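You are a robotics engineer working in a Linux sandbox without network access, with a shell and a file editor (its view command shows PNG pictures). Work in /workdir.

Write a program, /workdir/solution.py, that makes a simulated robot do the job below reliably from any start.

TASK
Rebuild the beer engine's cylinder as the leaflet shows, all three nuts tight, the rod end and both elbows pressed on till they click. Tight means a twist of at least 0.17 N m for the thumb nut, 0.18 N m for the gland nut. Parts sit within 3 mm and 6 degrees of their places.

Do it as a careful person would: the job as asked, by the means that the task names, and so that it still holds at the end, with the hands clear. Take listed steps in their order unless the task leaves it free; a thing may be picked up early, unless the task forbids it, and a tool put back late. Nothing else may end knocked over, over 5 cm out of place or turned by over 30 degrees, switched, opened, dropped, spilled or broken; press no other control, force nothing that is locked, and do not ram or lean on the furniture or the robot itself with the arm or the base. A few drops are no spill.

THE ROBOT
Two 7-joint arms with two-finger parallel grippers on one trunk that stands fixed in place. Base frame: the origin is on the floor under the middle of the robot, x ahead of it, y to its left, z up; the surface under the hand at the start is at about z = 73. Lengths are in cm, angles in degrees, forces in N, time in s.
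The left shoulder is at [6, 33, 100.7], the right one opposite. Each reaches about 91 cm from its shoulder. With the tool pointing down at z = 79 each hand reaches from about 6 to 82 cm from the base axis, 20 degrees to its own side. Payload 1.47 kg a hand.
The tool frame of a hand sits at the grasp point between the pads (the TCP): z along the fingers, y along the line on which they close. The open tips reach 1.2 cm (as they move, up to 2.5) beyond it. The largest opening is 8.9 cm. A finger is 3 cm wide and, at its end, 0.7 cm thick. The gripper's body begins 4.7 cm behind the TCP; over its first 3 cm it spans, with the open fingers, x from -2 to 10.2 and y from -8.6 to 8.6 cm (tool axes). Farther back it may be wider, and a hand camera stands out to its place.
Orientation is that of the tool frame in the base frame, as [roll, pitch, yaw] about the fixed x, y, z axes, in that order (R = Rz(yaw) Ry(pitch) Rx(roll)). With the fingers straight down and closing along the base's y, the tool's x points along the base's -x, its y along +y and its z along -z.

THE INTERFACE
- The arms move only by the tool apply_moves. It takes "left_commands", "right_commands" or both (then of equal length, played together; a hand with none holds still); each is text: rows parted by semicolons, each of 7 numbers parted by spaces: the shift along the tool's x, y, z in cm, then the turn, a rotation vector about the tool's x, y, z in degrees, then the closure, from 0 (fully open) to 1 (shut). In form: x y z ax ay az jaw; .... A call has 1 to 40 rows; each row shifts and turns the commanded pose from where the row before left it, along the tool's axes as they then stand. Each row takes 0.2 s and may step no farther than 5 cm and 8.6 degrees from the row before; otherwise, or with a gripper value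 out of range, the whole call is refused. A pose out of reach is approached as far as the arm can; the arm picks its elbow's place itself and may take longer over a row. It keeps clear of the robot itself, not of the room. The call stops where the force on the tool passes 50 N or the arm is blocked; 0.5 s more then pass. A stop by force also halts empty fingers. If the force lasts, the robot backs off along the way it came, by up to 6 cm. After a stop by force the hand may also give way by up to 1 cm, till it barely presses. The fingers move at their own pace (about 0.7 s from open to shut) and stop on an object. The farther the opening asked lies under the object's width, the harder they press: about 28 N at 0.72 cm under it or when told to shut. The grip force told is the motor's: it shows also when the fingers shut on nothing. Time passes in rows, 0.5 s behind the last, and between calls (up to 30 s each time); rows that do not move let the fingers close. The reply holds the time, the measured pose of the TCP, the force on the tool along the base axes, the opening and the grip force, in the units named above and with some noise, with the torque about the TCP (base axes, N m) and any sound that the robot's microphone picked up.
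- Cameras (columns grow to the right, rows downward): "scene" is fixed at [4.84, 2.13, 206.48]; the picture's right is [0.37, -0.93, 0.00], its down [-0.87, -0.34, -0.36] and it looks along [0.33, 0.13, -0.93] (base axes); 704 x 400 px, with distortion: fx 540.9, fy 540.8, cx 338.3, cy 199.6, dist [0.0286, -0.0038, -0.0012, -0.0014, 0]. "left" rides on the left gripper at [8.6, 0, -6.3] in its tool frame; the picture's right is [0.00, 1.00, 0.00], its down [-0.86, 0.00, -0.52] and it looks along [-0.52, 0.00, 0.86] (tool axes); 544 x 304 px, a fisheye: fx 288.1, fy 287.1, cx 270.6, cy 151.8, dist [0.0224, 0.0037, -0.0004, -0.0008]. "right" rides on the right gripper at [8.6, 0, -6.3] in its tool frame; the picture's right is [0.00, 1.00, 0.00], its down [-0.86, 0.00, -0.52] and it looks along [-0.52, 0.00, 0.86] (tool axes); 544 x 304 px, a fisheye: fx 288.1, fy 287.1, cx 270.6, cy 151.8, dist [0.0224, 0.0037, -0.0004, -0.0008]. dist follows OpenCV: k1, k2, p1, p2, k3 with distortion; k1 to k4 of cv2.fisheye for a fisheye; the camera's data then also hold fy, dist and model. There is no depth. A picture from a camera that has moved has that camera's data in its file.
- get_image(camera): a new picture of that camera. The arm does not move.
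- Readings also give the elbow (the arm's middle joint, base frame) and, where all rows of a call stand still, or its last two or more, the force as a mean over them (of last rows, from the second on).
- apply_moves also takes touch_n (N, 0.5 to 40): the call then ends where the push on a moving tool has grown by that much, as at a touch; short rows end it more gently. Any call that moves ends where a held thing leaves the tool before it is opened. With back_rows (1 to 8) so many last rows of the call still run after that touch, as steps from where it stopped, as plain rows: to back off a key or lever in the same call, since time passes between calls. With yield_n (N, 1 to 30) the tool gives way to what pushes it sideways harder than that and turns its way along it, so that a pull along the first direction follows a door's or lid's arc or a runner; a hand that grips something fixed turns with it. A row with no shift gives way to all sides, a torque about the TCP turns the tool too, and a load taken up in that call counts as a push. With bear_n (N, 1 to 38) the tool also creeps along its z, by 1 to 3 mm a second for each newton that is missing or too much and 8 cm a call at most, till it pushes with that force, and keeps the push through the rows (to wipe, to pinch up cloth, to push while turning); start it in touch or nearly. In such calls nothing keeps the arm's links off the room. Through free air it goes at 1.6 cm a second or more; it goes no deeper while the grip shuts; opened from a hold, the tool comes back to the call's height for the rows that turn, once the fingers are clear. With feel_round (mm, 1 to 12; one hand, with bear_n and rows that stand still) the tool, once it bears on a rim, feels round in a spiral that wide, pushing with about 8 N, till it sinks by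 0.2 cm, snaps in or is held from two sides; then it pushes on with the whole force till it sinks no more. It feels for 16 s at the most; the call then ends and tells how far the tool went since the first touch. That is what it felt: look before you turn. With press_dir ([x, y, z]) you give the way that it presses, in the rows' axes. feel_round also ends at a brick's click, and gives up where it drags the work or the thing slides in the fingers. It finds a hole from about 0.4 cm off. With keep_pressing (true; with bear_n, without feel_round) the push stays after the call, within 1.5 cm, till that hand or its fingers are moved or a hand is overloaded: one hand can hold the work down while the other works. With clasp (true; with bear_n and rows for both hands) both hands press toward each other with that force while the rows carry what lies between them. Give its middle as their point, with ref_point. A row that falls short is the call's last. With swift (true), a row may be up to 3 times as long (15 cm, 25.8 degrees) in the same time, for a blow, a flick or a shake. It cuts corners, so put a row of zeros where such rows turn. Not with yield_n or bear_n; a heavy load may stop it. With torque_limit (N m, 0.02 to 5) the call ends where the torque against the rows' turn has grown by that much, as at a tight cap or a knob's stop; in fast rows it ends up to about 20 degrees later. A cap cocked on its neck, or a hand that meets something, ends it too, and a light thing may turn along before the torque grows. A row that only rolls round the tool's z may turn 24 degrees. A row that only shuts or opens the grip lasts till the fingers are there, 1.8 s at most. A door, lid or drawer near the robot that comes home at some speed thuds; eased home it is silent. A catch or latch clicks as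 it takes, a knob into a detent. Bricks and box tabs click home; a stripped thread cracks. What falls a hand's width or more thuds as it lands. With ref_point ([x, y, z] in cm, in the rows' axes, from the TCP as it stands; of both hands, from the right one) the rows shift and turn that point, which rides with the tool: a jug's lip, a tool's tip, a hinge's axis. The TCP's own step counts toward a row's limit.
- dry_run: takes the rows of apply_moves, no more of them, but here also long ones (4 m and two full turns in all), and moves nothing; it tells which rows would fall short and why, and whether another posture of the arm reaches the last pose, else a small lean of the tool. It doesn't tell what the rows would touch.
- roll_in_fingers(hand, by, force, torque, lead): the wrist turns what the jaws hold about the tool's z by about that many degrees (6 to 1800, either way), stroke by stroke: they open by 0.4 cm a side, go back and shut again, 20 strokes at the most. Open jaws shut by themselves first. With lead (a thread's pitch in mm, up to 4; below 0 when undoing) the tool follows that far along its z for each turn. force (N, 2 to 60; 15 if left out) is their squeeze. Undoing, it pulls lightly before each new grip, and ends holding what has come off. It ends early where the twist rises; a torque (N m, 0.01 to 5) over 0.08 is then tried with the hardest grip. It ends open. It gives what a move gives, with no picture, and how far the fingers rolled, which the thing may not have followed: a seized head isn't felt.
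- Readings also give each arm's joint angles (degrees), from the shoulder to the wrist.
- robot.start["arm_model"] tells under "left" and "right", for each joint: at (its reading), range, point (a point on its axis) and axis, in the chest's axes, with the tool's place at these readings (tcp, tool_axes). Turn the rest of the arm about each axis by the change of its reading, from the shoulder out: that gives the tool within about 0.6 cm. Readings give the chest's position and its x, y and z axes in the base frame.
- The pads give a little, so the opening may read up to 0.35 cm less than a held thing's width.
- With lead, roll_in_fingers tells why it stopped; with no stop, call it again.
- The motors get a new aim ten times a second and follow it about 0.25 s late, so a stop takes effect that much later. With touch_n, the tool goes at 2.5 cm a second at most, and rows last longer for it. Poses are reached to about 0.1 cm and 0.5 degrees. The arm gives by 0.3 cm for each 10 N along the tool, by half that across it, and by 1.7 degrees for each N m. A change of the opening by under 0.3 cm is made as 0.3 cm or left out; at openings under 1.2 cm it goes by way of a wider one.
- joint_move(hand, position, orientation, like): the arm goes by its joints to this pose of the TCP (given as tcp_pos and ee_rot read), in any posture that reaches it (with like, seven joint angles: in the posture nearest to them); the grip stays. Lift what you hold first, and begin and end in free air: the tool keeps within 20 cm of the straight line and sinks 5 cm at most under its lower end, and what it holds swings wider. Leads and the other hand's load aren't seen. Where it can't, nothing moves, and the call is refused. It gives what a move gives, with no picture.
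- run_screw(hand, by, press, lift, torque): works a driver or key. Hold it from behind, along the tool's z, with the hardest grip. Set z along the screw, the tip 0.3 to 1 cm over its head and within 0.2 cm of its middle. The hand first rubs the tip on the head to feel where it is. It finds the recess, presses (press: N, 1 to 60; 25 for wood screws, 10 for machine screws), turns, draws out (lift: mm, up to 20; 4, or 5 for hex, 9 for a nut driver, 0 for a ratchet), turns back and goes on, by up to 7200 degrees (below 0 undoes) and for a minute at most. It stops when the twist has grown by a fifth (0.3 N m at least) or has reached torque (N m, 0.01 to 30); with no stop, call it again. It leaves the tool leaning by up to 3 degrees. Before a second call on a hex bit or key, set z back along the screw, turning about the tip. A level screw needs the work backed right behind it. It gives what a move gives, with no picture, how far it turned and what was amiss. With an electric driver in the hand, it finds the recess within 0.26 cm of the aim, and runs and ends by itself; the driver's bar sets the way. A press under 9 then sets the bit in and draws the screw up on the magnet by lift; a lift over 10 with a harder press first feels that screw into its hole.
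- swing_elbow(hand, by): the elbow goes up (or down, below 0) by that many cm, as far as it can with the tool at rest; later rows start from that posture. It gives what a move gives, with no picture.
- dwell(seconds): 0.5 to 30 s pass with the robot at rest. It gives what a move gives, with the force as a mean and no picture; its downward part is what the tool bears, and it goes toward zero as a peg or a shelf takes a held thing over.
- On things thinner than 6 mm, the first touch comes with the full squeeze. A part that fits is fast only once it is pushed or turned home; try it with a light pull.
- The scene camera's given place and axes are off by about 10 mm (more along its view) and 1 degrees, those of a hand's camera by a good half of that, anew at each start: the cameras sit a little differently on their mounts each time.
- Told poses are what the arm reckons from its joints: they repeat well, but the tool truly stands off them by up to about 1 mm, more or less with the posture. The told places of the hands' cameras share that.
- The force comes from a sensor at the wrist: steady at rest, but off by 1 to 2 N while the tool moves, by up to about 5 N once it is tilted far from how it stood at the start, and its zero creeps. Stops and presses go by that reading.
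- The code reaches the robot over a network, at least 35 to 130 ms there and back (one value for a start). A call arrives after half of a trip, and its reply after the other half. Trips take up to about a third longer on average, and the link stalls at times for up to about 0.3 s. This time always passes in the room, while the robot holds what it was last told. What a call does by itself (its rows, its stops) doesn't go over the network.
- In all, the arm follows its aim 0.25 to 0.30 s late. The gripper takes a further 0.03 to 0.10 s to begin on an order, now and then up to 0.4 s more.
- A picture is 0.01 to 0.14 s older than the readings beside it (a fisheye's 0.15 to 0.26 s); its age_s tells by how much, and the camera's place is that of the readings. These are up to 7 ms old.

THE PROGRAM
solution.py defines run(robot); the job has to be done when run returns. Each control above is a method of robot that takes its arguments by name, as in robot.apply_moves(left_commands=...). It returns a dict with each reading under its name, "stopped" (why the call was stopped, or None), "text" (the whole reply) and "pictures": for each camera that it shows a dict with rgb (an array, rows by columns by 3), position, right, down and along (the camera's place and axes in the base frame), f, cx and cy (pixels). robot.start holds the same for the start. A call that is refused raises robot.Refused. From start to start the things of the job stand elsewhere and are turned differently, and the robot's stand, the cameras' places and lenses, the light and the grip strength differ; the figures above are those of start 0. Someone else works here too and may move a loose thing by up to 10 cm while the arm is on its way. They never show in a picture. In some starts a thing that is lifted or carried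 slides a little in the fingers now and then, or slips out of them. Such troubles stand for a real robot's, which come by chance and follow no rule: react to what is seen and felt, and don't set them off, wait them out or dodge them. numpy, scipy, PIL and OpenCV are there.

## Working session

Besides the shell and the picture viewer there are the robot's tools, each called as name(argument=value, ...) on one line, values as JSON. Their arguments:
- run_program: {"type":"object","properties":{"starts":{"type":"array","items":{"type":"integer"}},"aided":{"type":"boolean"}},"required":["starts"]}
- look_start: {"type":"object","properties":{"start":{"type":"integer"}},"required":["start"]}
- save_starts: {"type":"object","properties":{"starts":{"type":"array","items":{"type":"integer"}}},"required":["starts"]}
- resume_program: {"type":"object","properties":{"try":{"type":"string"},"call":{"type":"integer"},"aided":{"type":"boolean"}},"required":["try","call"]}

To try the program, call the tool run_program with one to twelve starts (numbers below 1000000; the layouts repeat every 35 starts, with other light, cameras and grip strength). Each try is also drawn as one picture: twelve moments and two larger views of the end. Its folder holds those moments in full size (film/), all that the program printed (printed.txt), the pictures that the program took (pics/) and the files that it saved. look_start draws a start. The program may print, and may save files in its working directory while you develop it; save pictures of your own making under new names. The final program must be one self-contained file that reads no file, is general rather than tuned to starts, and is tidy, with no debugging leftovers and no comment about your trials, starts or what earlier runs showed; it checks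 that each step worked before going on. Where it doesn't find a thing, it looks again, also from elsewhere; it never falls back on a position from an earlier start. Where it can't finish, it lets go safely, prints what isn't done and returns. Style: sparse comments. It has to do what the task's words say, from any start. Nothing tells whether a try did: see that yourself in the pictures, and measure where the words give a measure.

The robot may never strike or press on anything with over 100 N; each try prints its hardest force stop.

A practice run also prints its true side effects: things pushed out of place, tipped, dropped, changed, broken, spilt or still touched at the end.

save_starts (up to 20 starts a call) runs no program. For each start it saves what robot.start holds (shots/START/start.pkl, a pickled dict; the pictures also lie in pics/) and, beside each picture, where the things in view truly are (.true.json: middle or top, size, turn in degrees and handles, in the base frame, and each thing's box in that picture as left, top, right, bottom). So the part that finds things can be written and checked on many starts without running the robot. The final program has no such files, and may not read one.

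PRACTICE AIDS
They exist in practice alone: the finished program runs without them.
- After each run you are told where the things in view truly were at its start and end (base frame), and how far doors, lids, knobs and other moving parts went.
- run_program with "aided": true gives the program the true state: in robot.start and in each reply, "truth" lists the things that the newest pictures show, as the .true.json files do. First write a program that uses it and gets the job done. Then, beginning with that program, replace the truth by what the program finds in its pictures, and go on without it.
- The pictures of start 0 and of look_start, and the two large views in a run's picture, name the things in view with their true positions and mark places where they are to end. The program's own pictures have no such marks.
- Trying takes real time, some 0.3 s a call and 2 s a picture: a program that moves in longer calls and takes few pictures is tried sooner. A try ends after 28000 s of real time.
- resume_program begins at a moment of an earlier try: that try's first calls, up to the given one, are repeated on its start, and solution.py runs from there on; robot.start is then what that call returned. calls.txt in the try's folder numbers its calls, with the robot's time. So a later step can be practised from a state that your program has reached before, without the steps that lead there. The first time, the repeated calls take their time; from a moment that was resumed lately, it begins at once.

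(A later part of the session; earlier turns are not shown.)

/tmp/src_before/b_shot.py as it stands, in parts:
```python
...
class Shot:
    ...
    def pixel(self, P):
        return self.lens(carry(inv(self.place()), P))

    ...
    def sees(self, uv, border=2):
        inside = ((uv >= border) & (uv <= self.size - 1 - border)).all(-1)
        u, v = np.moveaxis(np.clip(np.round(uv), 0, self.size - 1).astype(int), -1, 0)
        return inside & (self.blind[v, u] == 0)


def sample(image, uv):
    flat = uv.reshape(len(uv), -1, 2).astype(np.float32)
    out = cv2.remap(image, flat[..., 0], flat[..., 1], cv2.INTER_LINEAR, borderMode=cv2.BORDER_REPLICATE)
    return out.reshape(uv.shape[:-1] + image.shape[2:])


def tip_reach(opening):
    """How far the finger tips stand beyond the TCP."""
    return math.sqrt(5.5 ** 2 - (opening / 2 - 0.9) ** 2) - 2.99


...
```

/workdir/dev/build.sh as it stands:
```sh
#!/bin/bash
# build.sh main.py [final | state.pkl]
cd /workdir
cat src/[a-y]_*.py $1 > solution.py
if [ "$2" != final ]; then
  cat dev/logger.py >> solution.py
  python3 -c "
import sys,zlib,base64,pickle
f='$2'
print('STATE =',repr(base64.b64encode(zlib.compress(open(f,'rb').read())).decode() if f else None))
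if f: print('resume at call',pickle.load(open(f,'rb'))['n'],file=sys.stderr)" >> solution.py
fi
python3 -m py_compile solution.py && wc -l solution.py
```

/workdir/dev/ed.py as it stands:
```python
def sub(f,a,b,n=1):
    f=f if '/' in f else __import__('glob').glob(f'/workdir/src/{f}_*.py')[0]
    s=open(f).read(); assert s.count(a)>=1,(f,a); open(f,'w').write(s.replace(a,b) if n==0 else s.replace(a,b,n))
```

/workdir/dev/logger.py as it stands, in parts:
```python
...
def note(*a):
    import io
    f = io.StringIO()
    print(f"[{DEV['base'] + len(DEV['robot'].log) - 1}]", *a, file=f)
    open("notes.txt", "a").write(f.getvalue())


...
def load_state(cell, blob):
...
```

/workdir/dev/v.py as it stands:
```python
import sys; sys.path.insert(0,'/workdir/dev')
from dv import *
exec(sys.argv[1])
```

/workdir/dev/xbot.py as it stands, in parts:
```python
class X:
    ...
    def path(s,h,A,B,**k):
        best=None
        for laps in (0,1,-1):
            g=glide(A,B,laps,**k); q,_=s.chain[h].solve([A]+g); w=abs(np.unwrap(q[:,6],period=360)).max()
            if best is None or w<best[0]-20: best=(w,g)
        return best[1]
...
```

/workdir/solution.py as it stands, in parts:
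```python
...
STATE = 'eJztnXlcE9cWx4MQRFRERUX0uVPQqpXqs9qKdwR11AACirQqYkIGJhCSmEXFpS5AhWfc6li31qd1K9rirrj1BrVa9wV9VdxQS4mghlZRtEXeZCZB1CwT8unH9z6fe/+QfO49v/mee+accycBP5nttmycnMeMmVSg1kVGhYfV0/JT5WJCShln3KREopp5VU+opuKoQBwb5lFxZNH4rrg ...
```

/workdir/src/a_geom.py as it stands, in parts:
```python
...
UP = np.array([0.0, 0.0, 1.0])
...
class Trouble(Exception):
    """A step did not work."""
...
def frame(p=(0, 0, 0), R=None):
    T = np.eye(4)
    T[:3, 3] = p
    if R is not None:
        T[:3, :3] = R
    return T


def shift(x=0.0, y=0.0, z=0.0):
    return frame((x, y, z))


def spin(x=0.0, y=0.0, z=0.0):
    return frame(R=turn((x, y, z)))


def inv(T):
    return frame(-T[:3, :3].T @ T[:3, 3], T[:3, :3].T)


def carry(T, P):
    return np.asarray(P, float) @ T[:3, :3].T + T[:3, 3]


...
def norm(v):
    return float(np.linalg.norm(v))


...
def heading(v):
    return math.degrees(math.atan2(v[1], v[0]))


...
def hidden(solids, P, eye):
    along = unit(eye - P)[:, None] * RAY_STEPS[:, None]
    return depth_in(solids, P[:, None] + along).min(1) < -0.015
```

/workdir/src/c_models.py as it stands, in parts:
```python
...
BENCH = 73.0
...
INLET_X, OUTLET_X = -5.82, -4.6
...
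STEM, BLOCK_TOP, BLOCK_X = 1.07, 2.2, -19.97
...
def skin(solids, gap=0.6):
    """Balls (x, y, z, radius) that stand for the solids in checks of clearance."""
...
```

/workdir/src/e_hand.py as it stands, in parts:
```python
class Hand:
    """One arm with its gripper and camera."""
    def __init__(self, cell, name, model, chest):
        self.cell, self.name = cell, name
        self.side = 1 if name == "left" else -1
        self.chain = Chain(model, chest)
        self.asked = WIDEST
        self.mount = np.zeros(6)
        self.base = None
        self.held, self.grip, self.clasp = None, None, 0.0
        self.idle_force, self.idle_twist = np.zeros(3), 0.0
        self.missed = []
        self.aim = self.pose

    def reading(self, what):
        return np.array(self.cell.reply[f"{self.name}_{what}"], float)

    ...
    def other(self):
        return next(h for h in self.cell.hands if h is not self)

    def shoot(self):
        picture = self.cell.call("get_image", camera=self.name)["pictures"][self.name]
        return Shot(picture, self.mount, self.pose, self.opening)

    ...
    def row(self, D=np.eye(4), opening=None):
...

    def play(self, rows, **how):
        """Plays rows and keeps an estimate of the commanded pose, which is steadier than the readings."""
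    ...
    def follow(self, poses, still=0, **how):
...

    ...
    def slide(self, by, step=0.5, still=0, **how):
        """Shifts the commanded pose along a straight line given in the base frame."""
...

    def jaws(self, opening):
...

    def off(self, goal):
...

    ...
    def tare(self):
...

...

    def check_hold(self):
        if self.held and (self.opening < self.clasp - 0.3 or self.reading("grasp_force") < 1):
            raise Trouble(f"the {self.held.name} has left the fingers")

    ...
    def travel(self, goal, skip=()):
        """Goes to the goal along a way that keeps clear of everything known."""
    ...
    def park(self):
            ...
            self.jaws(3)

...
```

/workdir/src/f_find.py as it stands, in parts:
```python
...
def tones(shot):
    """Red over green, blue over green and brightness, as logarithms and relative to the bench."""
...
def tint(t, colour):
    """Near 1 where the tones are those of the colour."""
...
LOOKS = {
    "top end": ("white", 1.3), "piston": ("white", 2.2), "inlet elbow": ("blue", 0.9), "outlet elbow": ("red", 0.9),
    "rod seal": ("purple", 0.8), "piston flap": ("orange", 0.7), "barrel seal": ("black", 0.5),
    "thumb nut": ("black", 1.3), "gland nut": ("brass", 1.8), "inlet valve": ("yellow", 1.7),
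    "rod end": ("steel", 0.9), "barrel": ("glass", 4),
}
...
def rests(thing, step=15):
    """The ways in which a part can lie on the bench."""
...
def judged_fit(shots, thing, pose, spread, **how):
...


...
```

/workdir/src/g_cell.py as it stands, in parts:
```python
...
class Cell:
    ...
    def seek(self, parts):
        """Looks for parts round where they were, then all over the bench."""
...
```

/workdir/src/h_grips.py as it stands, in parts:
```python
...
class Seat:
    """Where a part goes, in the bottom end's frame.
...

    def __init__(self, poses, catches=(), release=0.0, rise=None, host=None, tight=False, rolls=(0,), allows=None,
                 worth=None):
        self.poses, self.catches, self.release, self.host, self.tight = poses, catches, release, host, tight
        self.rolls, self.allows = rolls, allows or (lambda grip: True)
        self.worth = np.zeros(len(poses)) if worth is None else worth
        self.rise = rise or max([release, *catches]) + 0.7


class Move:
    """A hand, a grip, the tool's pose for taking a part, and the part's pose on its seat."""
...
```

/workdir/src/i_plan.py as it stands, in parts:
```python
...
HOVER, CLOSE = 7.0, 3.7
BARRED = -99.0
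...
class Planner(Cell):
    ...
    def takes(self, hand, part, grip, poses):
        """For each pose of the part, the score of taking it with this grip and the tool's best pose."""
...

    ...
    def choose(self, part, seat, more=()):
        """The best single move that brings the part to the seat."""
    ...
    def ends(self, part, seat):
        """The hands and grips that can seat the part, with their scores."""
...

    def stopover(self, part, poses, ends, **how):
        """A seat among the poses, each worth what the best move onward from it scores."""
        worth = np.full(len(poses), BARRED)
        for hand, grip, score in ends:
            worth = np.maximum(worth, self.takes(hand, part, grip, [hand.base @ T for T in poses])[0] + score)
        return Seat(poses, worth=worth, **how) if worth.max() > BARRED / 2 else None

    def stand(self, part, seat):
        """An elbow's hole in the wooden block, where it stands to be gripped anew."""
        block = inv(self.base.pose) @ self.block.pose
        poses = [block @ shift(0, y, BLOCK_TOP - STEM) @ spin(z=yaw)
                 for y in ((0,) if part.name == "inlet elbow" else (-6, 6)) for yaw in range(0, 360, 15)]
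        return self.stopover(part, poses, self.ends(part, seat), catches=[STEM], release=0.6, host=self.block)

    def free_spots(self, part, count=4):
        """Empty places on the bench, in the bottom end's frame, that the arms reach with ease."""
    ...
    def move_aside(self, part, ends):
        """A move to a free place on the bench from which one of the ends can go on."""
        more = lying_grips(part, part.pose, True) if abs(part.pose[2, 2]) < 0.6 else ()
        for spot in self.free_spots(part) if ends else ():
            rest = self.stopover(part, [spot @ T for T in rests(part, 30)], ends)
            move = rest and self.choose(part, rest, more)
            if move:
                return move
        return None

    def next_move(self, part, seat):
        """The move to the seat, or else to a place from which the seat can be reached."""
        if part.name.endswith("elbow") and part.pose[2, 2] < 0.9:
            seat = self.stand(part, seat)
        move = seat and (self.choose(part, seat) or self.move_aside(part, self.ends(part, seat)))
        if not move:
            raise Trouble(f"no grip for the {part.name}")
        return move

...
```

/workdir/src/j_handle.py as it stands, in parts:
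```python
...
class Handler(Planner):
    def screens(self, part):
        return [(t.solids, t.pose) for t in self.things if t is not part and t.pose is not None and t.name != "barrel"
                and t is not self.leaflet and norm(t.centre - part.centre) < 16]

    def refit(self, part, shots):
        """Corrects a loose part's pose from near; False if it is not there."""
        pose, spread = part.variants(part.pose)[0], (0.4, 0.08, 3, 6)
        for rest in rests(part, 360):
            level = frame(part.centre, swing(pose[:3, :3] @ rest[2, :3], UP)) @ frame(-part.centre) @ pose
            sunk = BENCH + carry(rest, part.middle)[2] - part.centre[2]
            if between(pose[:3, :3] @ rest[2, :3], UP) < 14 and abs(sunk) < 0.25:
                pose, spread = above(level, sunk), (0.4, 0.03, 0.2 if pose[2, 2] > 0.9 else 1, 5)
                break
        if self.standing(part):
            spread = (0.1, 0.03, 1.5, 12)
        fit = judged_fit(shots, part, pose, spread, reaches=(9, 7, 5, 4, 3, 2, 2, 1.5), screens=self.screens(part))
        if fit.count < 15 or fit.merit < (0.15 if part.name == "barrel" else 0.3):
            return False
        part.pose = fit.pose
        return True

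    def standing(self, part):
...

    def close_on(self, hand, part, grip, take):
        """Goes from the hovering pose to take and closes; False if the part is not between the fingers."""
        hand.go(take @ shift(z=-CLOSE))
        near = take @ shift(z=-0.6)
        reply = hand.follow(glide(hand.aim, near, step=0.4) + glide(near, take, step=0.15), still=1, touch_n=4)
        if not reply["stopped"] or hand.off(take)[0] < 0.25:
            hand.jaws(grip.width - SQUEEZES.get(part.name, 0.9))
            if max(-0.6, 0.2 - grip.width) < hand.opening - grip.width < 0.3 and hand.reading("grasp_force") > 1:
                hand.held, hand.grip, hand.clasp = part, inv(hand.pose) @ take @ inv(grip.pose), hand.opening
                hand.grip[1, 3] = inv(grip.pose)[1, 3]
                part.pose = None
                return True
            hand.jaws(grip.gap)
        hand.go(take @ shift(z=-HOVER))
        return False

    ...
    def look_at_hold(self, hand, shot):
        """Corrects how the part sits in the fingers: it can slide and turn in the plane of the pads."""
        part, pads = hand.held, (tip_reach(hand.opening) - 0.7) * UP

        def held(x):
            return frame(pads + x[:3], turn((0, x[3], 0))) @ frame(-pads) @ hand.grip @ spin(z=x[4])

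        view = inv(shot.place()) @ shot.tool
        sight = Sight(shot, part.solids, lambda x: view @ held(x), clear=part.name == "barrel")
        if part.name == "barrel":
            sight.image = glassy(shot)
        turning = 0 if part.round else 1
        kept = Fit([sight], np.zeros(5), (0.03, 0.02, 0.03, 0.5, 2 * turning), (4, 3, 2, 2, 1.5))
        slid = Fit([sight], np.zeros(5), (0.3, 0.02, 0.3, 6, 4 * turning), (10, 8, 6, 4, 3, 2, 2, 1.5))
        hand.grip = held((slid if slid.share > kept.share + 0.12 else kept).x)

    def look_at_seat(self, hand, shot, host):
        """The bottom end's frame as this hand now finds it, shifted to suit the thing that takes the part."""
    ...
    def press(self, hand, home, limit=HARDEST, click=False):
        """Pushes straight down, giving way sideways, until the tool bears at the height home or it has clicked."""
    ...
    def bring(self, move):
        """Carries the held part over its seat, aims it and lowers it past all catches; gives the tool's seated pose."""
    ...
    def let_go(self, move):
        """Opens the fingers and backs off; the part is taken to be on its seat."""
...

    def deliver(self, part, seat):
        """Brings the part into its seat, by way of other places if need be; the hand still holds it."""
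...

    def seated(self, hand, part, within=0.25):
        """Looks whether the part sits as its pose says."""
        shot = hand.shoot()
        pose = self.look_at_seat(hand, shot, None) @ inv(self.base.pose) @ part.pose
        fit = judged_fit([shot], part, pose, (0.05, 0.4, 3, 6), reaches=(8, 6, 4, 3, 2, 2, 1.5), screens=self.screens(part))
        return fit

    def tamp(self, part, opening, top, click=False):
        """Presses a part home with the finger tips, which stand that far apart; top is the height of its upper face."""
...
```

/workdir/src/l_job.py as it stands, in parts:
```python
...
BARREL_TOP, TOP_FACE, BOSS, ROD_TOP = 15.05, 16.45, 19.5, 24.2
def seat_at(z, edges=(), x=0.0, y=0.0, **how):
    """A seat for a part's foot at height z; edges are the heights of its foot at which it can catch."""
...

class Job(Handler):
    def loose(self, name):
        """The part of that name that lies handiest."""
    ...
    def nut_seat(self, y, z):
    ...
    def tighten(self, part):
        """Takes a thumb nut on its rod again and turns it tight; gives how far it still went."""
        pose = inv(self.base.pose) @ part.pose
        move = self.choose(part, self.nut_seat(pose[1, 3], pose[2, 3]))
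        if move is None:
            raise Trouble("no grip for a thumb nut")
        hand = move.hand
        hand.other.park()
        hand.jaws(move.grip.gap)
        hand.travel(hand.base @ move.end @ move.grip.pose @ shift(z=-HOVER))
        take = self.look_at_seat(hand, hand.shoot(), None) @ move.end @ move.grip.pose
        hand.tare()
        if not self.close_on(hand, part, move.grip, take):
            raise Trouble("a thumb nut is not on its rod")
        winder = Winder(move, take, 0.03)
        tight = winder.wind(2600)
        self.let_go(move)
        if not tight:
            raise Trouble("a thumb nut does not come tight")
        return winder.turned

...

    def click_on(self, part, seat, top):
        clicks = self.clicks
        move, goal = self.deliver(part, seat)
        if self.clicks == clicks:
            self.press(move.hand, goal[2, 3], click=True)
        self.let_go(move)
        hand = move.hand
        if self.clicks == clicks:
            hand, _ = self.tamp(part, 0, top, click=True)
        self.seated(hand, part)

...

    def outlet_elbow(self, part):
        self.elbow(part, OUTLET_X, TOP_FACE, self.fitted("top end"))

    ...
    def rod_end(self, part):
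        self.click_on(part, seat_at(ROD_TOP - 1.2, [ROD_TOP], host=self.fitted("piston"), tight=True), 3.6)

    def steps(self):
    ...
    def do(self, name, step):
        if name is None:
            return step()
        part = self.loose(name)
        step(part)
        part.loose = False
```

View /tmp/m.png

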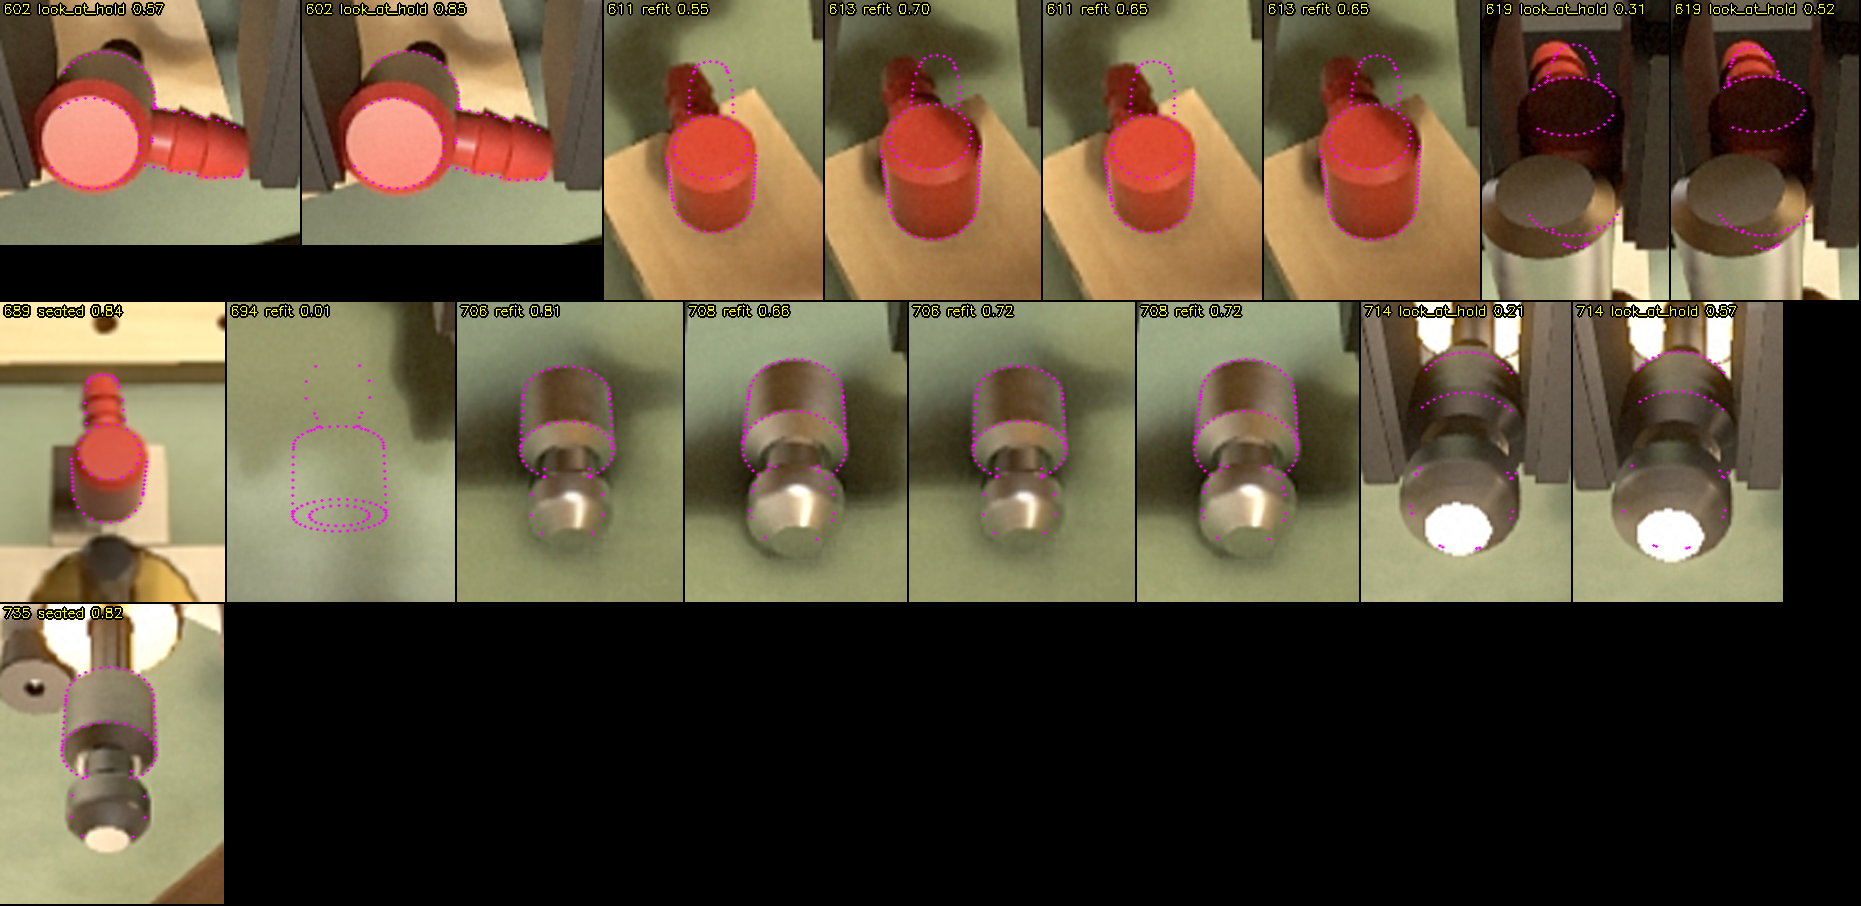

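```bash
cd /workdir && cat > /tmp/e.py <<'EOF'
import sys; sys.path.insert(0,'/workdir/dev')
from ed import sub
sub('j','''        if self.standing(part):
            spread = (0.1, 0.03, 1.5, 12)
        fit = judged_fit(shots, part, pose, spread, reaches=(9, 7, 5, 4, 3, 2, 2, 1.5), screens=self.screens(part))
''','''        if self.standing(part):
            pose, spread = self.spout_way(shots, part, pose), (0.1, 0.03, 1.5, 8)
        fit = judged_fit(shots, part, pose, spread, reaches=(9, 7, 5, 4, 3, 2, 2, 1.5), screens=self.screens(part))
''')
sub('j','''    def close_on(''','''    def spout_way(self, shots, part, pose, widest=180):
        """The pose of a standing elbow, turned so that its spout covers the most of its colour."""
        yaws = np.arange(-widest, widest + 1, 2)
        spout = np.array([(-x, y, 2.5) for x in (1.2, 1.5, 1.8, 2.1) for y in (-0.35, -0.18, 0, 0.18, 0.35)])
        P = np.array([carry(pose @ spin(z=yaw), spout) for yaw in yaws])
        score = -abs(yaws) / 900
        for s in shots:
            uv, eye = s.pixel(P), carry(inv(pose), s.place()[:3, 3])
            free = s.sees(uv) & ~hidden(part.solids[:1], carry(inv(pose), P).reshape(-1, 3), eye).reshape(P.shape[:2])
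            colour = sample(tint(tones(s), LOOKS[part.name][0]).astype(np.float32), uv)
            score = score + np.where(free, colour, 0.4).mean(1) / len(shots)
        return pose @ spin(z=yaws[score.argmax()])

    def close_on(''')
sub('j','''        part, pads = hand.held, (tip_reach(hand.opening) - 0.7) * UP

''','''        part, pads = hand.held, (tip_reach(hand.opening) - 0.7) * UP
        if part.name.endswith("elbow") and hand.clasp < 2.2:
            hand.grip = inv(shot.tool) @ self.spout_way([shot], part, shot.tool @ hand.grip, 30)

''')
sub('j','''lambda x: view @ held(x), clear=part.name == "barrel")''','''lambda x: view @ held(x), self.screens(part, shot.tool), part.name == "barrel")''')
sub('j','''    def screens(self, part):
        return [(t.solids, t.pose) for t in self.things if t is not part and t.pose is not None and t.name != "barrel"
                and t is not self.leaflet and norm(t.centre - part.centre) < 16]
''','''    def screens(self, part, near=None):
        """The things that may hide some of the part."""
        place = part.centre if near is None else near[:3, 3]
        return [(t.solids, t.pose) for t in self.things if t is not part and t.pose is not None and t.name != "barrel"
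                and t is not self.leaflet and norm(t.centre - place) < 16]
''')
sub('j','''0.5, 2 * turning)''','''0.5, 4 * turning)''')
sub('j','''        fit = judged_fit([shot], part, pose, (0.05, 0.4, 3, 6), reaches=(8, 6, 4, 3, 2, 2, 1.5), screens=self.screens(part))
        return fit
''','''        start = self.spout_way([shot], part, pose) if self.standing(part) else pose
        fit = judged_fit([shot], part, start, (0.05, 0.4, 3, 8), reaches=(8, 6, 4, 3, 2, 2, 1.5), screens=self.screens(part))
        fit.off = inv(pose) @ fit.pose
        return fit
''')
sub('j','''    def seated(self, hand, part, within=0.25):''','''    def seated(self, hand, part):''')
sub('j','''                hand.held, hand.grip, hand.clasp = part,''','''                hand.way = grip
                hand.held, hand.grip, hand.clasp = part,''')
sub('e','''        self.held, self.grip, self.clasp = None, None, 0.0
''','''        self.held, self.way, self.grip, self.clasp = None, None, None, 0.0
''')
sub('e','''    def check_hold(self):
        if self.held and (self.opening < self.clasp - 0.3 or self.reading("grasp_force") < 1):
''','''    def holds(self):
        return self.opening > self.clasp - 0.3 and self.reading("grasp_force") > 1

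    def check_hold(self):
        if self.held and not self.holds():
''')
s=open('/workdir/src/j_handle.py').read()
s+='''
    def retake(self, part, seat):
        """Takes hold of a part that sits on its seat; gives the move and the tool's pose."""
        move = self.choose(part, seat)
        if move is None:
            raise Trouble(f"no grip for the {part.name}")
        hand, place = move.hand, inv(self.base.pose) @ move.take
        hand.other.park()
        hand.jaws(move.grip.gap)
        hand.travel(hand.base @ place @ shift(z=-HOVER))
        take = self.look_at_seat(hand, hand.shoot(), None) @ place
        hand.tare()
        if not self.close_on(hand, part, move.grip, take):
            raise Trouble(f"the {part.name} is not on its seat")
        return move, take

    def set_down(self, hand):
        """Puts what the hand holds on a free place."""
        part, best = hand.held, None
        poses = [spot @ T for spot in self.free_spots(part) for T in rests(part, 30)]
        seats = [Seat(poses)] if poses else []
        for seat in seats + ([self.holes(part)] if part.name.endswith("elbow") else []):
            score, end = self.seats(hand, part, hand.way, seat)
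            if score > (BARRED / 2 if best is None else best.score):
                best = Move(score, hand, hand.way, None, seat, end)
        if best is None:
            raise Trouble(f"no place to put the {part.name} down")
        self.bring(best)
        self.let_go(best)

    def draw_off(self, hand):
        """Lifts the hand straight up, with what it holds, until that is clear of the cylinder."""
        hand.play([hand.row()] * 3)
        if hand.held and not hand.holds():
            hand.held.pose, hand.held = frame((*hand.pose[:2, 3], BENCH)), None
            return
        if hand.held:
            pose = hand.pose @ hand.grip
            fitted = [t.balls() for t in self.things if t.pose is not None and not t.loose and t is not self.leaflet]
            balls = np.vstack(fitted)
            under = balls[cdist(balls[:, :2], pose[None, :2, 3])[:, 0] < np.hypot(*hand.held.skin[:, :2].T).max()]
            rise = max([BENCH + 1, *under[:, 2]]) + 1.5 - hand.held.balls(pose)[:, 2].min()
            if rise > 0:
                hand.slide(rise * UP, still=2, touch_n=30)

    def recover(self):
        """Empties the hands after a mishap, and looks for what they have lost."""
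        for hand in self.hands:
            part = hand.held
            self.draw_off(hand)
            if hand.held:
                self.set_down(hand)
            elif part:
                hand.jaws(max(hand.way.gap, hand.opening))
                hand.slide(hand.pose[:3, 2] * -3, 1, still=2, touch_n=10)
                self.seek([part])
'''
open('/workdir/src/j_handle.py','w').write(s)
sub('i','''    def stand(self, part, seat):
        """An elbow's hole in the wooden block, where it stands to be gripped anew."""
        block = inv(self.base.pose) @ self.block.pose
        poses = [block @ shift(0, y, BLOCK_TOP - STEM) @ spin(z=yaw)
                 for y in ((0,) if part.name == "inlet elbow" else (-6, 6)) for yaw in range(0, 360, 15)]
        return self.stopover(part, poses, self.ends(part, seat), catches=[STEM], release=0.6, host=self.block)
''','''    def holes(self, part):
        """An elbow's holes in the wooden block, where it stands to be gripped anew."""
        block = inv(self.base.pose) @ self.block.pose
        poses = [block @ shift(0, y, BLOCK_TOP - STEM) @ spin(z=yaw)
                 for y in ((0,) if part.name == "inlet elbow" else (-6, 6)) for yaw in range(0, 360, 15)]
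        return Seat(poses, [STEM], release=0.6, host=self.block)
''')
sub('i','''    def stopover(self, part, poses, ends, **how):
        """A seat among the poses, each worth what the best move onward from it scores."""
        worth = np.full(len(poses), BARRED)
        for hand, grip, score in ends:
            worth = np.maximum(worth, self.takes(hand, part, grip, [hand.base @ T for T in poses])[0] + score)
        return Seat(poses, worth=worth, **how) if worth.max() > BARRED / 2 else None
''','''    def stopover(self, part, seat, ends):
        """The seat, with each of its poses worth what the best move onward from it scores."""
        seat.worth = np.full(len(seat.poses), BARRED)
        for hand, grip, score in ends:
            seat.worth = np.maximum(seat.worth, self.takes(hand, part, grip, [hand.base @ T for T in seat.poses])[0] + score)
        return seat if seat.worth.max() > BARRED / 2 else None
''')
sub('i','''self.stopover(part, [spot @ T for T in rests(part, 30)], ends)''','''self.stopover(part, Seat([spot @ T for T in rests(part, 30)]), ends)''')
sub('i','''            seat = self.stand(part, seat)''','''            seat = self.stopover(part, self.holes(part), self.ends(part, seat))''')
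sub('h','''rolls=(0,), allows=None,
                 worth=None):''','''rolls=(0,), allows=None):''')
sub('h','''np.zeros(len(poses)) if worth is None else worth''','''np.zeros(len(poses))''')
sub('l','''        move = self.choose(part, self.nut_seat(pose[1, 3], pose[2, 3]))
        if move is None:
            raise Trouble("no grip for a thumb nut")
        hand = move.hand
        hand.other.park()
        hand.jaws(move.grip.gap)
        hand.travel(hand.base @ move.end @ move.grip.pose @ shift(z=-HOVER))
        take = self.look_at_seat(hand, hand.shoot(), None) @ move.end @ move.grip.pose
        hand.tare()
        if not self.close_on(hand, part, move.grip, take):
            raise Trouble("a thumb nut is not on its rod")
''','''        move, take = self.retake(part, self.nut_seat(pose[1, 3], pose[2, 3]))
''')
sub('j','''        hand, place = move.hand, inv(self.base.pose) @ move.take
''','''        hand, place = move.hand, (move.end if part.round else inv(self.base.pose) @ part.pose) @ move.grip.pose
''')
EOF
python3 /tmp/e.py && python3 dev/v.py "
st=pickle.load(open('runs/022_start35/state_14.pkl','rb'))
sh,bases=run_shots('022',st)
log=load_log('022')
class R: pass
r=R(); r.start=dict(log[0][2],arm_model=st['model'])
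c=Job(r)
for t,d in zip(c.things,st['things']): t.__dict__.update(d)
p=[p for p in c.parts if p.name=='outlet elbow'][0]
B=c.base.pose; print(heading(B[:3,0]))
s=sh[689]; s.mask_fingers()
for d in (0,20,-40,100):
    T=c.spout_way([s],p,p.pose@spin(z=d)); print(d,heading(T[:3,0]))
for k in (611,613):
  s=sh[k]; T0=c.block.pose@shift(0,-6,BLOCK_TOP-STEM)@spin(z=60); T=c.spout_way([s],p,T0); print(k,heading(T[:3,0])-90)
  p.pose=T0; print(c.refit(p,[s]),heading(p.pose[:3,0])-90)
"

```

```text
-0.15965599094708557
0 1.8403440090529144
20 1.8403440090529126
-40 1.8403440090529135
100 1.8403440090529186
611 -11.345105920061954
True -13.860381745492958
613 -9.345105920061968
True -11.538425753560475
```

```bash
cd /workdir && python3 dev/v.py "
st=pickle.load(open('runs/022_start35/state_14.pkl','rb'))
sh,bases=run_shots('022',st)
log=load_log('022')
class R: pass
r=R(); r.start=dict(log[0][2],arm_model=st['model'])
c=Job(r)
for t,d in zip(c.things,st['things']): t.__dict__.update(d)
p=[p for p in c.parts if p.name=='outlet elbow'][0]
ims=[]
for k in (689,667,735,714):
  s=sh[k]; s.mask_fingers()
  for d in (0,6):
    f=judged_fit([s],p,p.pose@spin(z=d),(0.15,0.4,1,8),reaches=(4,3,2,2,1.5)); print(k,d,f.x,f.share,f.error[5],heading(f.pose[:3,0]))
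  si=Sight(s,p.solids,lambda x:inv(s.place())@f.pose)
  try: ims.append(draw([si],None,sc=450))
  except Exception as e: print(e)
tile(ims)
print([ (t['name'],t['yaw'],t['tilt'],t['size']) for t in log[-1][2]['truth']])
"

```

```text
689 0 [-0.091 -0.004  0.187 -0.122 -0.055  4.137] 0.8318548202514648 1.6146701210995449 3.977747286161561
689 6 [-0.09   0.066  0.197 -0.169 -0.06  -1.225] 0.8488379716873169 1.6153035223942742 4.615020843875347
667 0 [-0.124  0.009  0.255 -0.054 -0.05   3.974] 0.8807324171066284 1.484663543792178 3.8140649267473252
667 6 [-0.124  0.066  0.27  -0.097 -0.049 -0.392] 0.8502536416053772 1.7417527963317616 5.448547457142632
735 0 [-0.025 -0.016  0.011 -0.042  0.018  5.381] 0.9473684430122375 2.2250535762377255 5.221523726134002
735 6 [-0.005  0.028  0.047 -0.074  0.049  0.494] 0.9824561476707458 2.0836664255750823 6.334273916003884
714 0 [-0.031 -0.069  0.018  0.045 -0.024  3.629] 0.9444444179534912 4.66160757539838 3.4692499138582678
714 6 [-0.011 -0.001  0.069 -0.     0.    -0.825] 0.9444444179534912 4.287185251783826 5.014980809312666
[('barrel seal', -1.0, 0, [5.9, 5.9, 0.7]), ('cylinder barrel', -53.0, 0, [5.4, 5.4, 11.8]), ('piston', 166.0, 0, [4.1, 4.1, 21.0]), ('top end', -90.0, 1, [12.6, 9.1, 4.4]), ('thumb nut', -124.0, 0, [2.5, 2.5, 1.8]), ('thumb nut', -127.0, 0, [2.5, 2.5, 1.8]), ('gland nut', -56.0, 1, [3.5, 3.5, 2.0]), ('rod end', -87.0, 0, [1.9, 1.9, 3.6]), ('inlet elbow', -89.0, 0, [1.8, 3.3, 3.3]), ('outlet elbow', -84.0, 1, [1.8, 3.3, 3.3]), ('blue stopper', 90.0, 0, [3.0, 3.0, 5.2]), ('red stopper', 90.0, 0, [3.0, 3.0, 5.2]), ('red decanter', 90.0, 0, [5.8, 5.8, 13.5])]
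```

View /tmp/m.png

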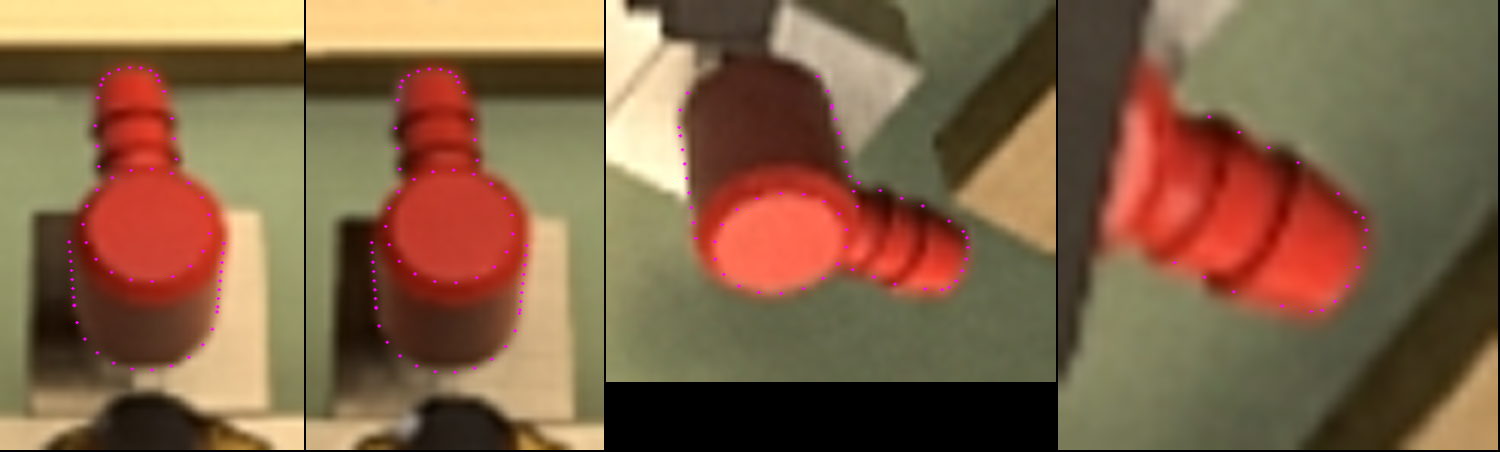

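```bash
cd /workdir && cat > /tmp/e.py <<'EOF'
import sys; sys.path.insert(0,'/workdir/dev')
from ed import sub
s=open('/workdir/src/l_job.py').read()
i=s.index('    def click_on('); j=s.index('    def outlet_elbow')
s=s[:i]+'''    def click_home(self, part, top):
        for _ in range(2):
            hand, clicked = self.tamp(part, 0, top, click=True)
            if clicked:
                return hand
        raise Trouble(f"the {part.name} does not click")

    def aim_spout(self, hand, part, seat):
        """Turns a seated elbow until its spout points the right way."""
        for _ in range(4):
            yaw = heading(self.seated(hand, part).off[:3, 0])
            if abs(yaw) < 2.4:
                return
            part.pose = part.pose @ spin(z=yaw)
            move, take = self.retake(part, seat)
            hand, axis = move.hand, frame((take @ move.hand.grip)[:3, 3])
            hand.follow([axis @ spin(z=-a) @ inv(axis) @ hand.aim for a in np.linspace(0, yaw, 2 + int(abs(yaw) / 3))[1:]],
                        still=2, torque_limit=0.4)
            self.let_go(move)
        raise Trouble(f"the {part.name} points the wrong way")

    def elbow_seat(self, x, face, host=None):
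        return seat_at(face - STEM + 0.05, [face], x=x, host=host, tight=True, allows=lambda grip: grip.low > STEM + 0.1)

    def elbow(self, part, x, face, host=None):
        seat, clicks = self.elbow_seat(x, face, host), self.clicks
        move, goal = self.deliver(part, seat)
        self.press(move.hand, goal[2, 3], 8)
        self.let_go(move)
        self.aim_spout(move.hand, part, seat)
        if self.clicks == clicks:
            self.aim_spout(self.click_home(part, 3.29), part, seat)

'''+s[j:]
open('/workdir/src/l_job.py','w').write(s)
sub('l','''        self.click_on(part, seat_at(ROD_TOP - 1.2, [ROD_TOP], host=self.fitted("piston"), tight=True), 3.6)
''','''        clicks = self.clicks
        move, goal = self.deliver(part, seat_at(ROD_TOP - 1.2, [ROD_TOP], host=self.fitted("piston"), tight=True))
        if self.clicks == clicks:
            self.press(move.hand, goal[2, 3], 28, click=True)
        self.let_go(move)
        self.seated(move.hand if self.clicks > clicks else self.click_home(part, 3.6), part)
''')
sub('l','''        if name is None:
            return step()
        part = self.loose(name)
        step(part)
        part.loose = False
''','''        part = name and self.loose(name)
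        for attempts_left in (3, 2, 1, 0):
            try:
                if part:
                    step(part)
                    part.loose = False
                else:
                    step()
                return
            except (Trouble, self.robot.Refused) as trouble:
                print(f"{step.__name__}: {trouble}")
                if not attempts_left:
                    raise
                self.recover()
''')
EOF
python3 /tmp/e.py && cat > dev/m3.py <<'EOF'


def run(robot):
    cell = Job(robot)
    load_state(cell, STATE)
    part = cell.fitted("outlet elbow")
    seat = cell.elbow_seat(OUTLET_X, TOP_FACE, cell.fitted("top end"))
    pose = part.pose
    move = cell.choose(part, seat)
    move.hand.travel(move.take @ shift(z=-HOVER))
    cell.aim_spout(move.hand, part, seat)
    print("done")
EOF
cat >> dev/logger.py <<'EOF'
_follow = Hand.follow


def _tfollow(self, poses, *a, **k):
    r = _follow(self, poses, *a, **k)
    if k.get("torque_limit") == 0.4:
        note("turned", self.reading("moment"), self.push)
    return r


Hand.follow = _tfollow
EOF
bash dev/build.sh dev/m3.py runs/022_start35/state_15.pkl
```

```text
2398 solution.pyresume at call 735
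```

resume_program(try="022_start35", call=735, aided=true)

```text
start 35: the program ran to its end; ended at 1333 s after 46 calls; force stops 0; side effects: none; picture: runs/023_start35/film.png
truly, at the start (base frame, cm): inlet valve middle [47.2, 40.0, 74.4], turned -147.0 degrees; barrel seal middle [41.7, 14.6, 73.3], turned 73.0 degrees; barrel seal middle [57.6, 29.5, 73.3], turned -148.0 degrees; cylinder barrel middle [51.0, 47.3, 78.9], turned 37.0 degrees; piston middle [47.4, 28.6, 83.5], turned -165.0 degrees; piston flap middle [65.4, 31.5, 73.4], turned -110.0 degrees; top end middle [64.4, -8.4, 75.2], turned -97.0 degrees; rod seal middle [41.6, 36.3, 73.5], turned -23.0 degrees; thumb nut middle [52.0, -2.4, 73.9], turned -12.0 degrees; thumb nut middle [67.3, 16.7, 73.9], turned -175.0 degrees; gland nut middle [39.5, -9.5, 74.0], turned -113.0 degrees; rod end middle [42.1, 7.8, 73.9], turned 0.0 degrees; inlet elbow middle [40.5, -18.9, 73.7], turned -121.0 degrees; outlet elbow middle [31.7, 30.3, 73.7], turned 5.0 degrees
truly, at the end (base frame, cm): barrel seal middle [55.9, 12.0, 76.6], turned -1.0 degrees; cylinder barrel middle [55.9, 12.0, 82.2], turned -53.0 degrees; piston middle [55.9, 12.0, 86.7], turned 166.0 degrees; top end middle [54.4, 12.1, 90.3], turned -90.0 degrees; thumb nut middle [55.8, 7.0, 90.5], turned -123.0 degrees; thumb nut middle [55.8, 17.0, 90.4], turned -127.0 degrees; gland nut middle [55.8, 12.1, 92.5], turned -56.0 degrees; rod end middle [55.8, 12.1, 97.8], turned -87.0 degrees; inlet elbow middle [49.3, 12.0, 76.8], turned -89.0 degrees; outlet elbow middle [50.5, 12.0, 90.1], turned -84.0 degrees; cylinder leaflet middle [84.3, 4.7, 86.3], turned -87.0 degrees; blue stopper middle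 [46.3, -58.5, 76.4], turned 90.0 degrees; red stopper middle [46.3, -64.5, 76.4], turned 90.0 degrees; red decanter middle [55.3, -61.0, 79.7], turned 90.0 degrees
    ~~~~^^^
  File "solution.py", line 2221, in run
    cell.aim_spout(move.hand, part, seat)
    ~~~~~~~~~~~~~~^^^^^^^^^^^^^^^^^^^^^^^
  File "solution.py", line 2161, in aim_spout
    raise Trouble(f"the {part.name} points the wrong way")
<run_path>.Trouble: the outlet elbow points the wrong way

real 121 cpu 4
```

```bash
cd /workdir && cat runs/023_start35/notes.txt | cut -c1-200; python3 dev/v.py "
truths('023','outlet elbow'); calls('023',738,750,'right'); calls('023',742,750,'left')"
```

```text
[737]   fit look_at_seat [-0.01  0.03 -0.   -0.03] n 378 share 0.31
[737]   fit seated [ 0.   -0.   -0.16  0.2   0.02  2.36] n 21 share 0.41
[737] seated outlet elbow (-5.4,-0.0,15.4-18.8 y-84 t1)
[741]   fit look_at_seat [0.1  0.03 0.   0.03] n 323 share 0.19
[745] close True 1.81 24.8 err [ 0.17 -0.02  0.  ] tilt 1/0
[746] turned [-0.02 -0.09  0.17] [-2.51  2.39  0.95]
[749]   fit look_at_seat [-0.06  0.01  0.    0.  ] n 305 share 0.18
[749]   fit seated [ 0.    0.   -0.11  0.03 -0.04  0.46] n 25 share 0.29
[749] seated outlet elbow (-5.4,-0.0,15.4-18.8 y-84 t1)
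[752]   fit look_at_seat [ 0.1   0.03  0.   -0.  ] n 343 share 0.26
[756] close True 1.81 20.3 err [0.16 0.07 0.  ] tilt 1/0
[757] turned [ 0.05 -0.02  0.15] [-5.18  3.69  2.44]
[760]   fit look_at_seat [ 0.04  0.03 -0.   -0.02] n 336 share 0.25
[760]   fit seated [ 0.    0.    0.01 -0.12 -0.01 -1.31] n 24 share 0.46
[760] seated outlet elbow (-5.4,-0.0,15.4-18.8 y-84 t1)
[763]   fit look_at_seat [0.07 0.04 0.   0.02] n 320 share 0.22
[767] close True 1.81 20.5 err [ 0.17 -0.02  0.  ] tilt 1/0
[768] turned [-0.01 -0.11  0.15] [-3.41  3.05  1.15]
[771]   fit look_at_seat [ 0.02  0.02  0.   -0.  ] n 312 share 0.18
[771]   fit seated [ 0.    0.   -0.02 -0.06 -0.01  0.21] n 23 share 0.54
[771] seated outlet elbow (-5.4,-0.0,15.4-18.8 y-84 t1)
[774]   fit look_at_seat [0.06 0.   0.   0.05] n 320 share 0.22
[778] close True 1.81 19.9 err [0.16 0.02 0.  ] tilt 1/0
[779] turned [-0.04 -0.06  0.15] [-2.69  2.03  2.35]
735 start [([50.5, 12.0, 90.1], -84.0, 1)]
738 apply 17  [ 29.89 -42.89 110.15] [180.    0.2  69.8] op 2.48 0.1 F [-0.3, 1.0, 0.1] M [-0.17, -0.08, 0.02] 
739 apply 1  [ 29.9  -42.88 110.16] [180.    0.2  69.8] op 2.48 0.1 F [-0.4, 1.0, 0.0] M [-0.17, -0.08, 0.02] 
740 apply 1  [ 29.89 -42.88 110.15] [180.    0.2  69.8] op 2.48 0.0 F [-0.4, 0.9, -0.1] M [-0.15, -0.09, 0.02] 
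741 pic left
742 apply 1  [ 29.89 -42.88 110.16] [180.    0.2  69.8] op 2.48 0.1 F [-0.5, 0.9, -0.1] M [-0.15, -0.1, 0.02] 
743 apply 1  [ 29.89 -42.88 110.15] [180.    0.2  69.8] op 2.48 0.0 F [-0.5, 0.9, -0.1] M [-0.16, -0.09, 0.02] 
744 apply 1 {'touch_n': 4} [ 29.89 -42.88 110.15] [180.    0.2  69.8] op 2.48 0.0 F [-0.4, 0.8, -0.1] M [-0.13, -0.09, 0.02] 
745 apply 1  [ 29.89 -42.87 110.16] [180.    0.2  69.8] op 2.48 0.0 F [-0.4, 0.8, 0.0] M [-0.14, -0.09, 0.03] 
746 apply 1 {'torque_limit': 0.4} [ 29.89 -42.87 110.16] [180.    0.2  69.8] op 2.48 0.0 F [-0.4, 0.8, 0.0] M [-0.13, -0.08, 0.02] 
747 apply 1  [ 29.89 -42.88 110.16] [180.    0.2  69.8] op 2.48 0.1 F [-0.4, 0.9, 0.0] M [-0.14, -0.09, 0.02] 
748 apply 1  [ 29.89 -42.88 110.15] [180.    0.2  69.8] op 2.48 0.0 F [-0.4, 0.8, -0.1] M [-0.13, -0.08, 0.03] 
749 pic left
750 apply 1  [ 29.89 -42.88 110.15] [180.    0.2  69.8] op 2.48 0.0 F [-0.4, 0.6, 0.0] M [-0.11, -0.09, 0.02] 
742 apply 3  [51.16 12.05 99.33] [179.9   0.2   6.1] op 3.0 0.1 F [0.1, 0.5, -0.3] M [-0.04, -0.01, -0.01] 
743 apply 3  [51.08 12.02 95.96] [179.9   0.1   6.6] op 3.0 0.0 F [-0.2, 0.4, -0.5] M [-0.02, -0.05, 0.0] 
744 apply 13 {'touch_n': 4} [51.1  12.04 92.27] [179.8   0.1   6.6] op 3.0 0.0 F [-0.3, 0.4, -0.1] M [-0.04, -0.07, -0.01] 
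745 apply 1  [51.09 12.11 92.26] [179.9   0.1   6.7] op 1.81 24.8 F [-0.6, 2.1, 0.1] M [0.0, -0.05, 0.0] 
746 apply 5 {'torque_limit': 0.4} [51.02 12.09 92.26] [180.    0.1   0.5] op 1.81 24.2 F [-2.7, 2.8, 0.9] M [-0.02, -0.09, 0.17] 
747 apply 1  [51.1  12.06 92.28] [180.    0.1   0. ] op 2.37 0.0 F [-0.3, 0.3, -0.3] M [-0.02, -0.07, -0.01] 
748 apply 9  [51.04 12.1  99.21] [180.    0.1   0. ] op 2.37 0.0 F [-0.3, 0.4, -0.3] M [-0.04, -0.06, -0.01] 
749 pic left
750 apply 1  [51.04 12.1  99.21] [180.    0.1   0. ] op 2.89 0.0 F [-0.4, 0.3, -0.3] M [-0.03, -0.07, -0.01] 
```

```bash
cd /workdir && python3 dev/v.py "
show_fits('023',735,750,sc=450)"
```

```text
(no output)
```

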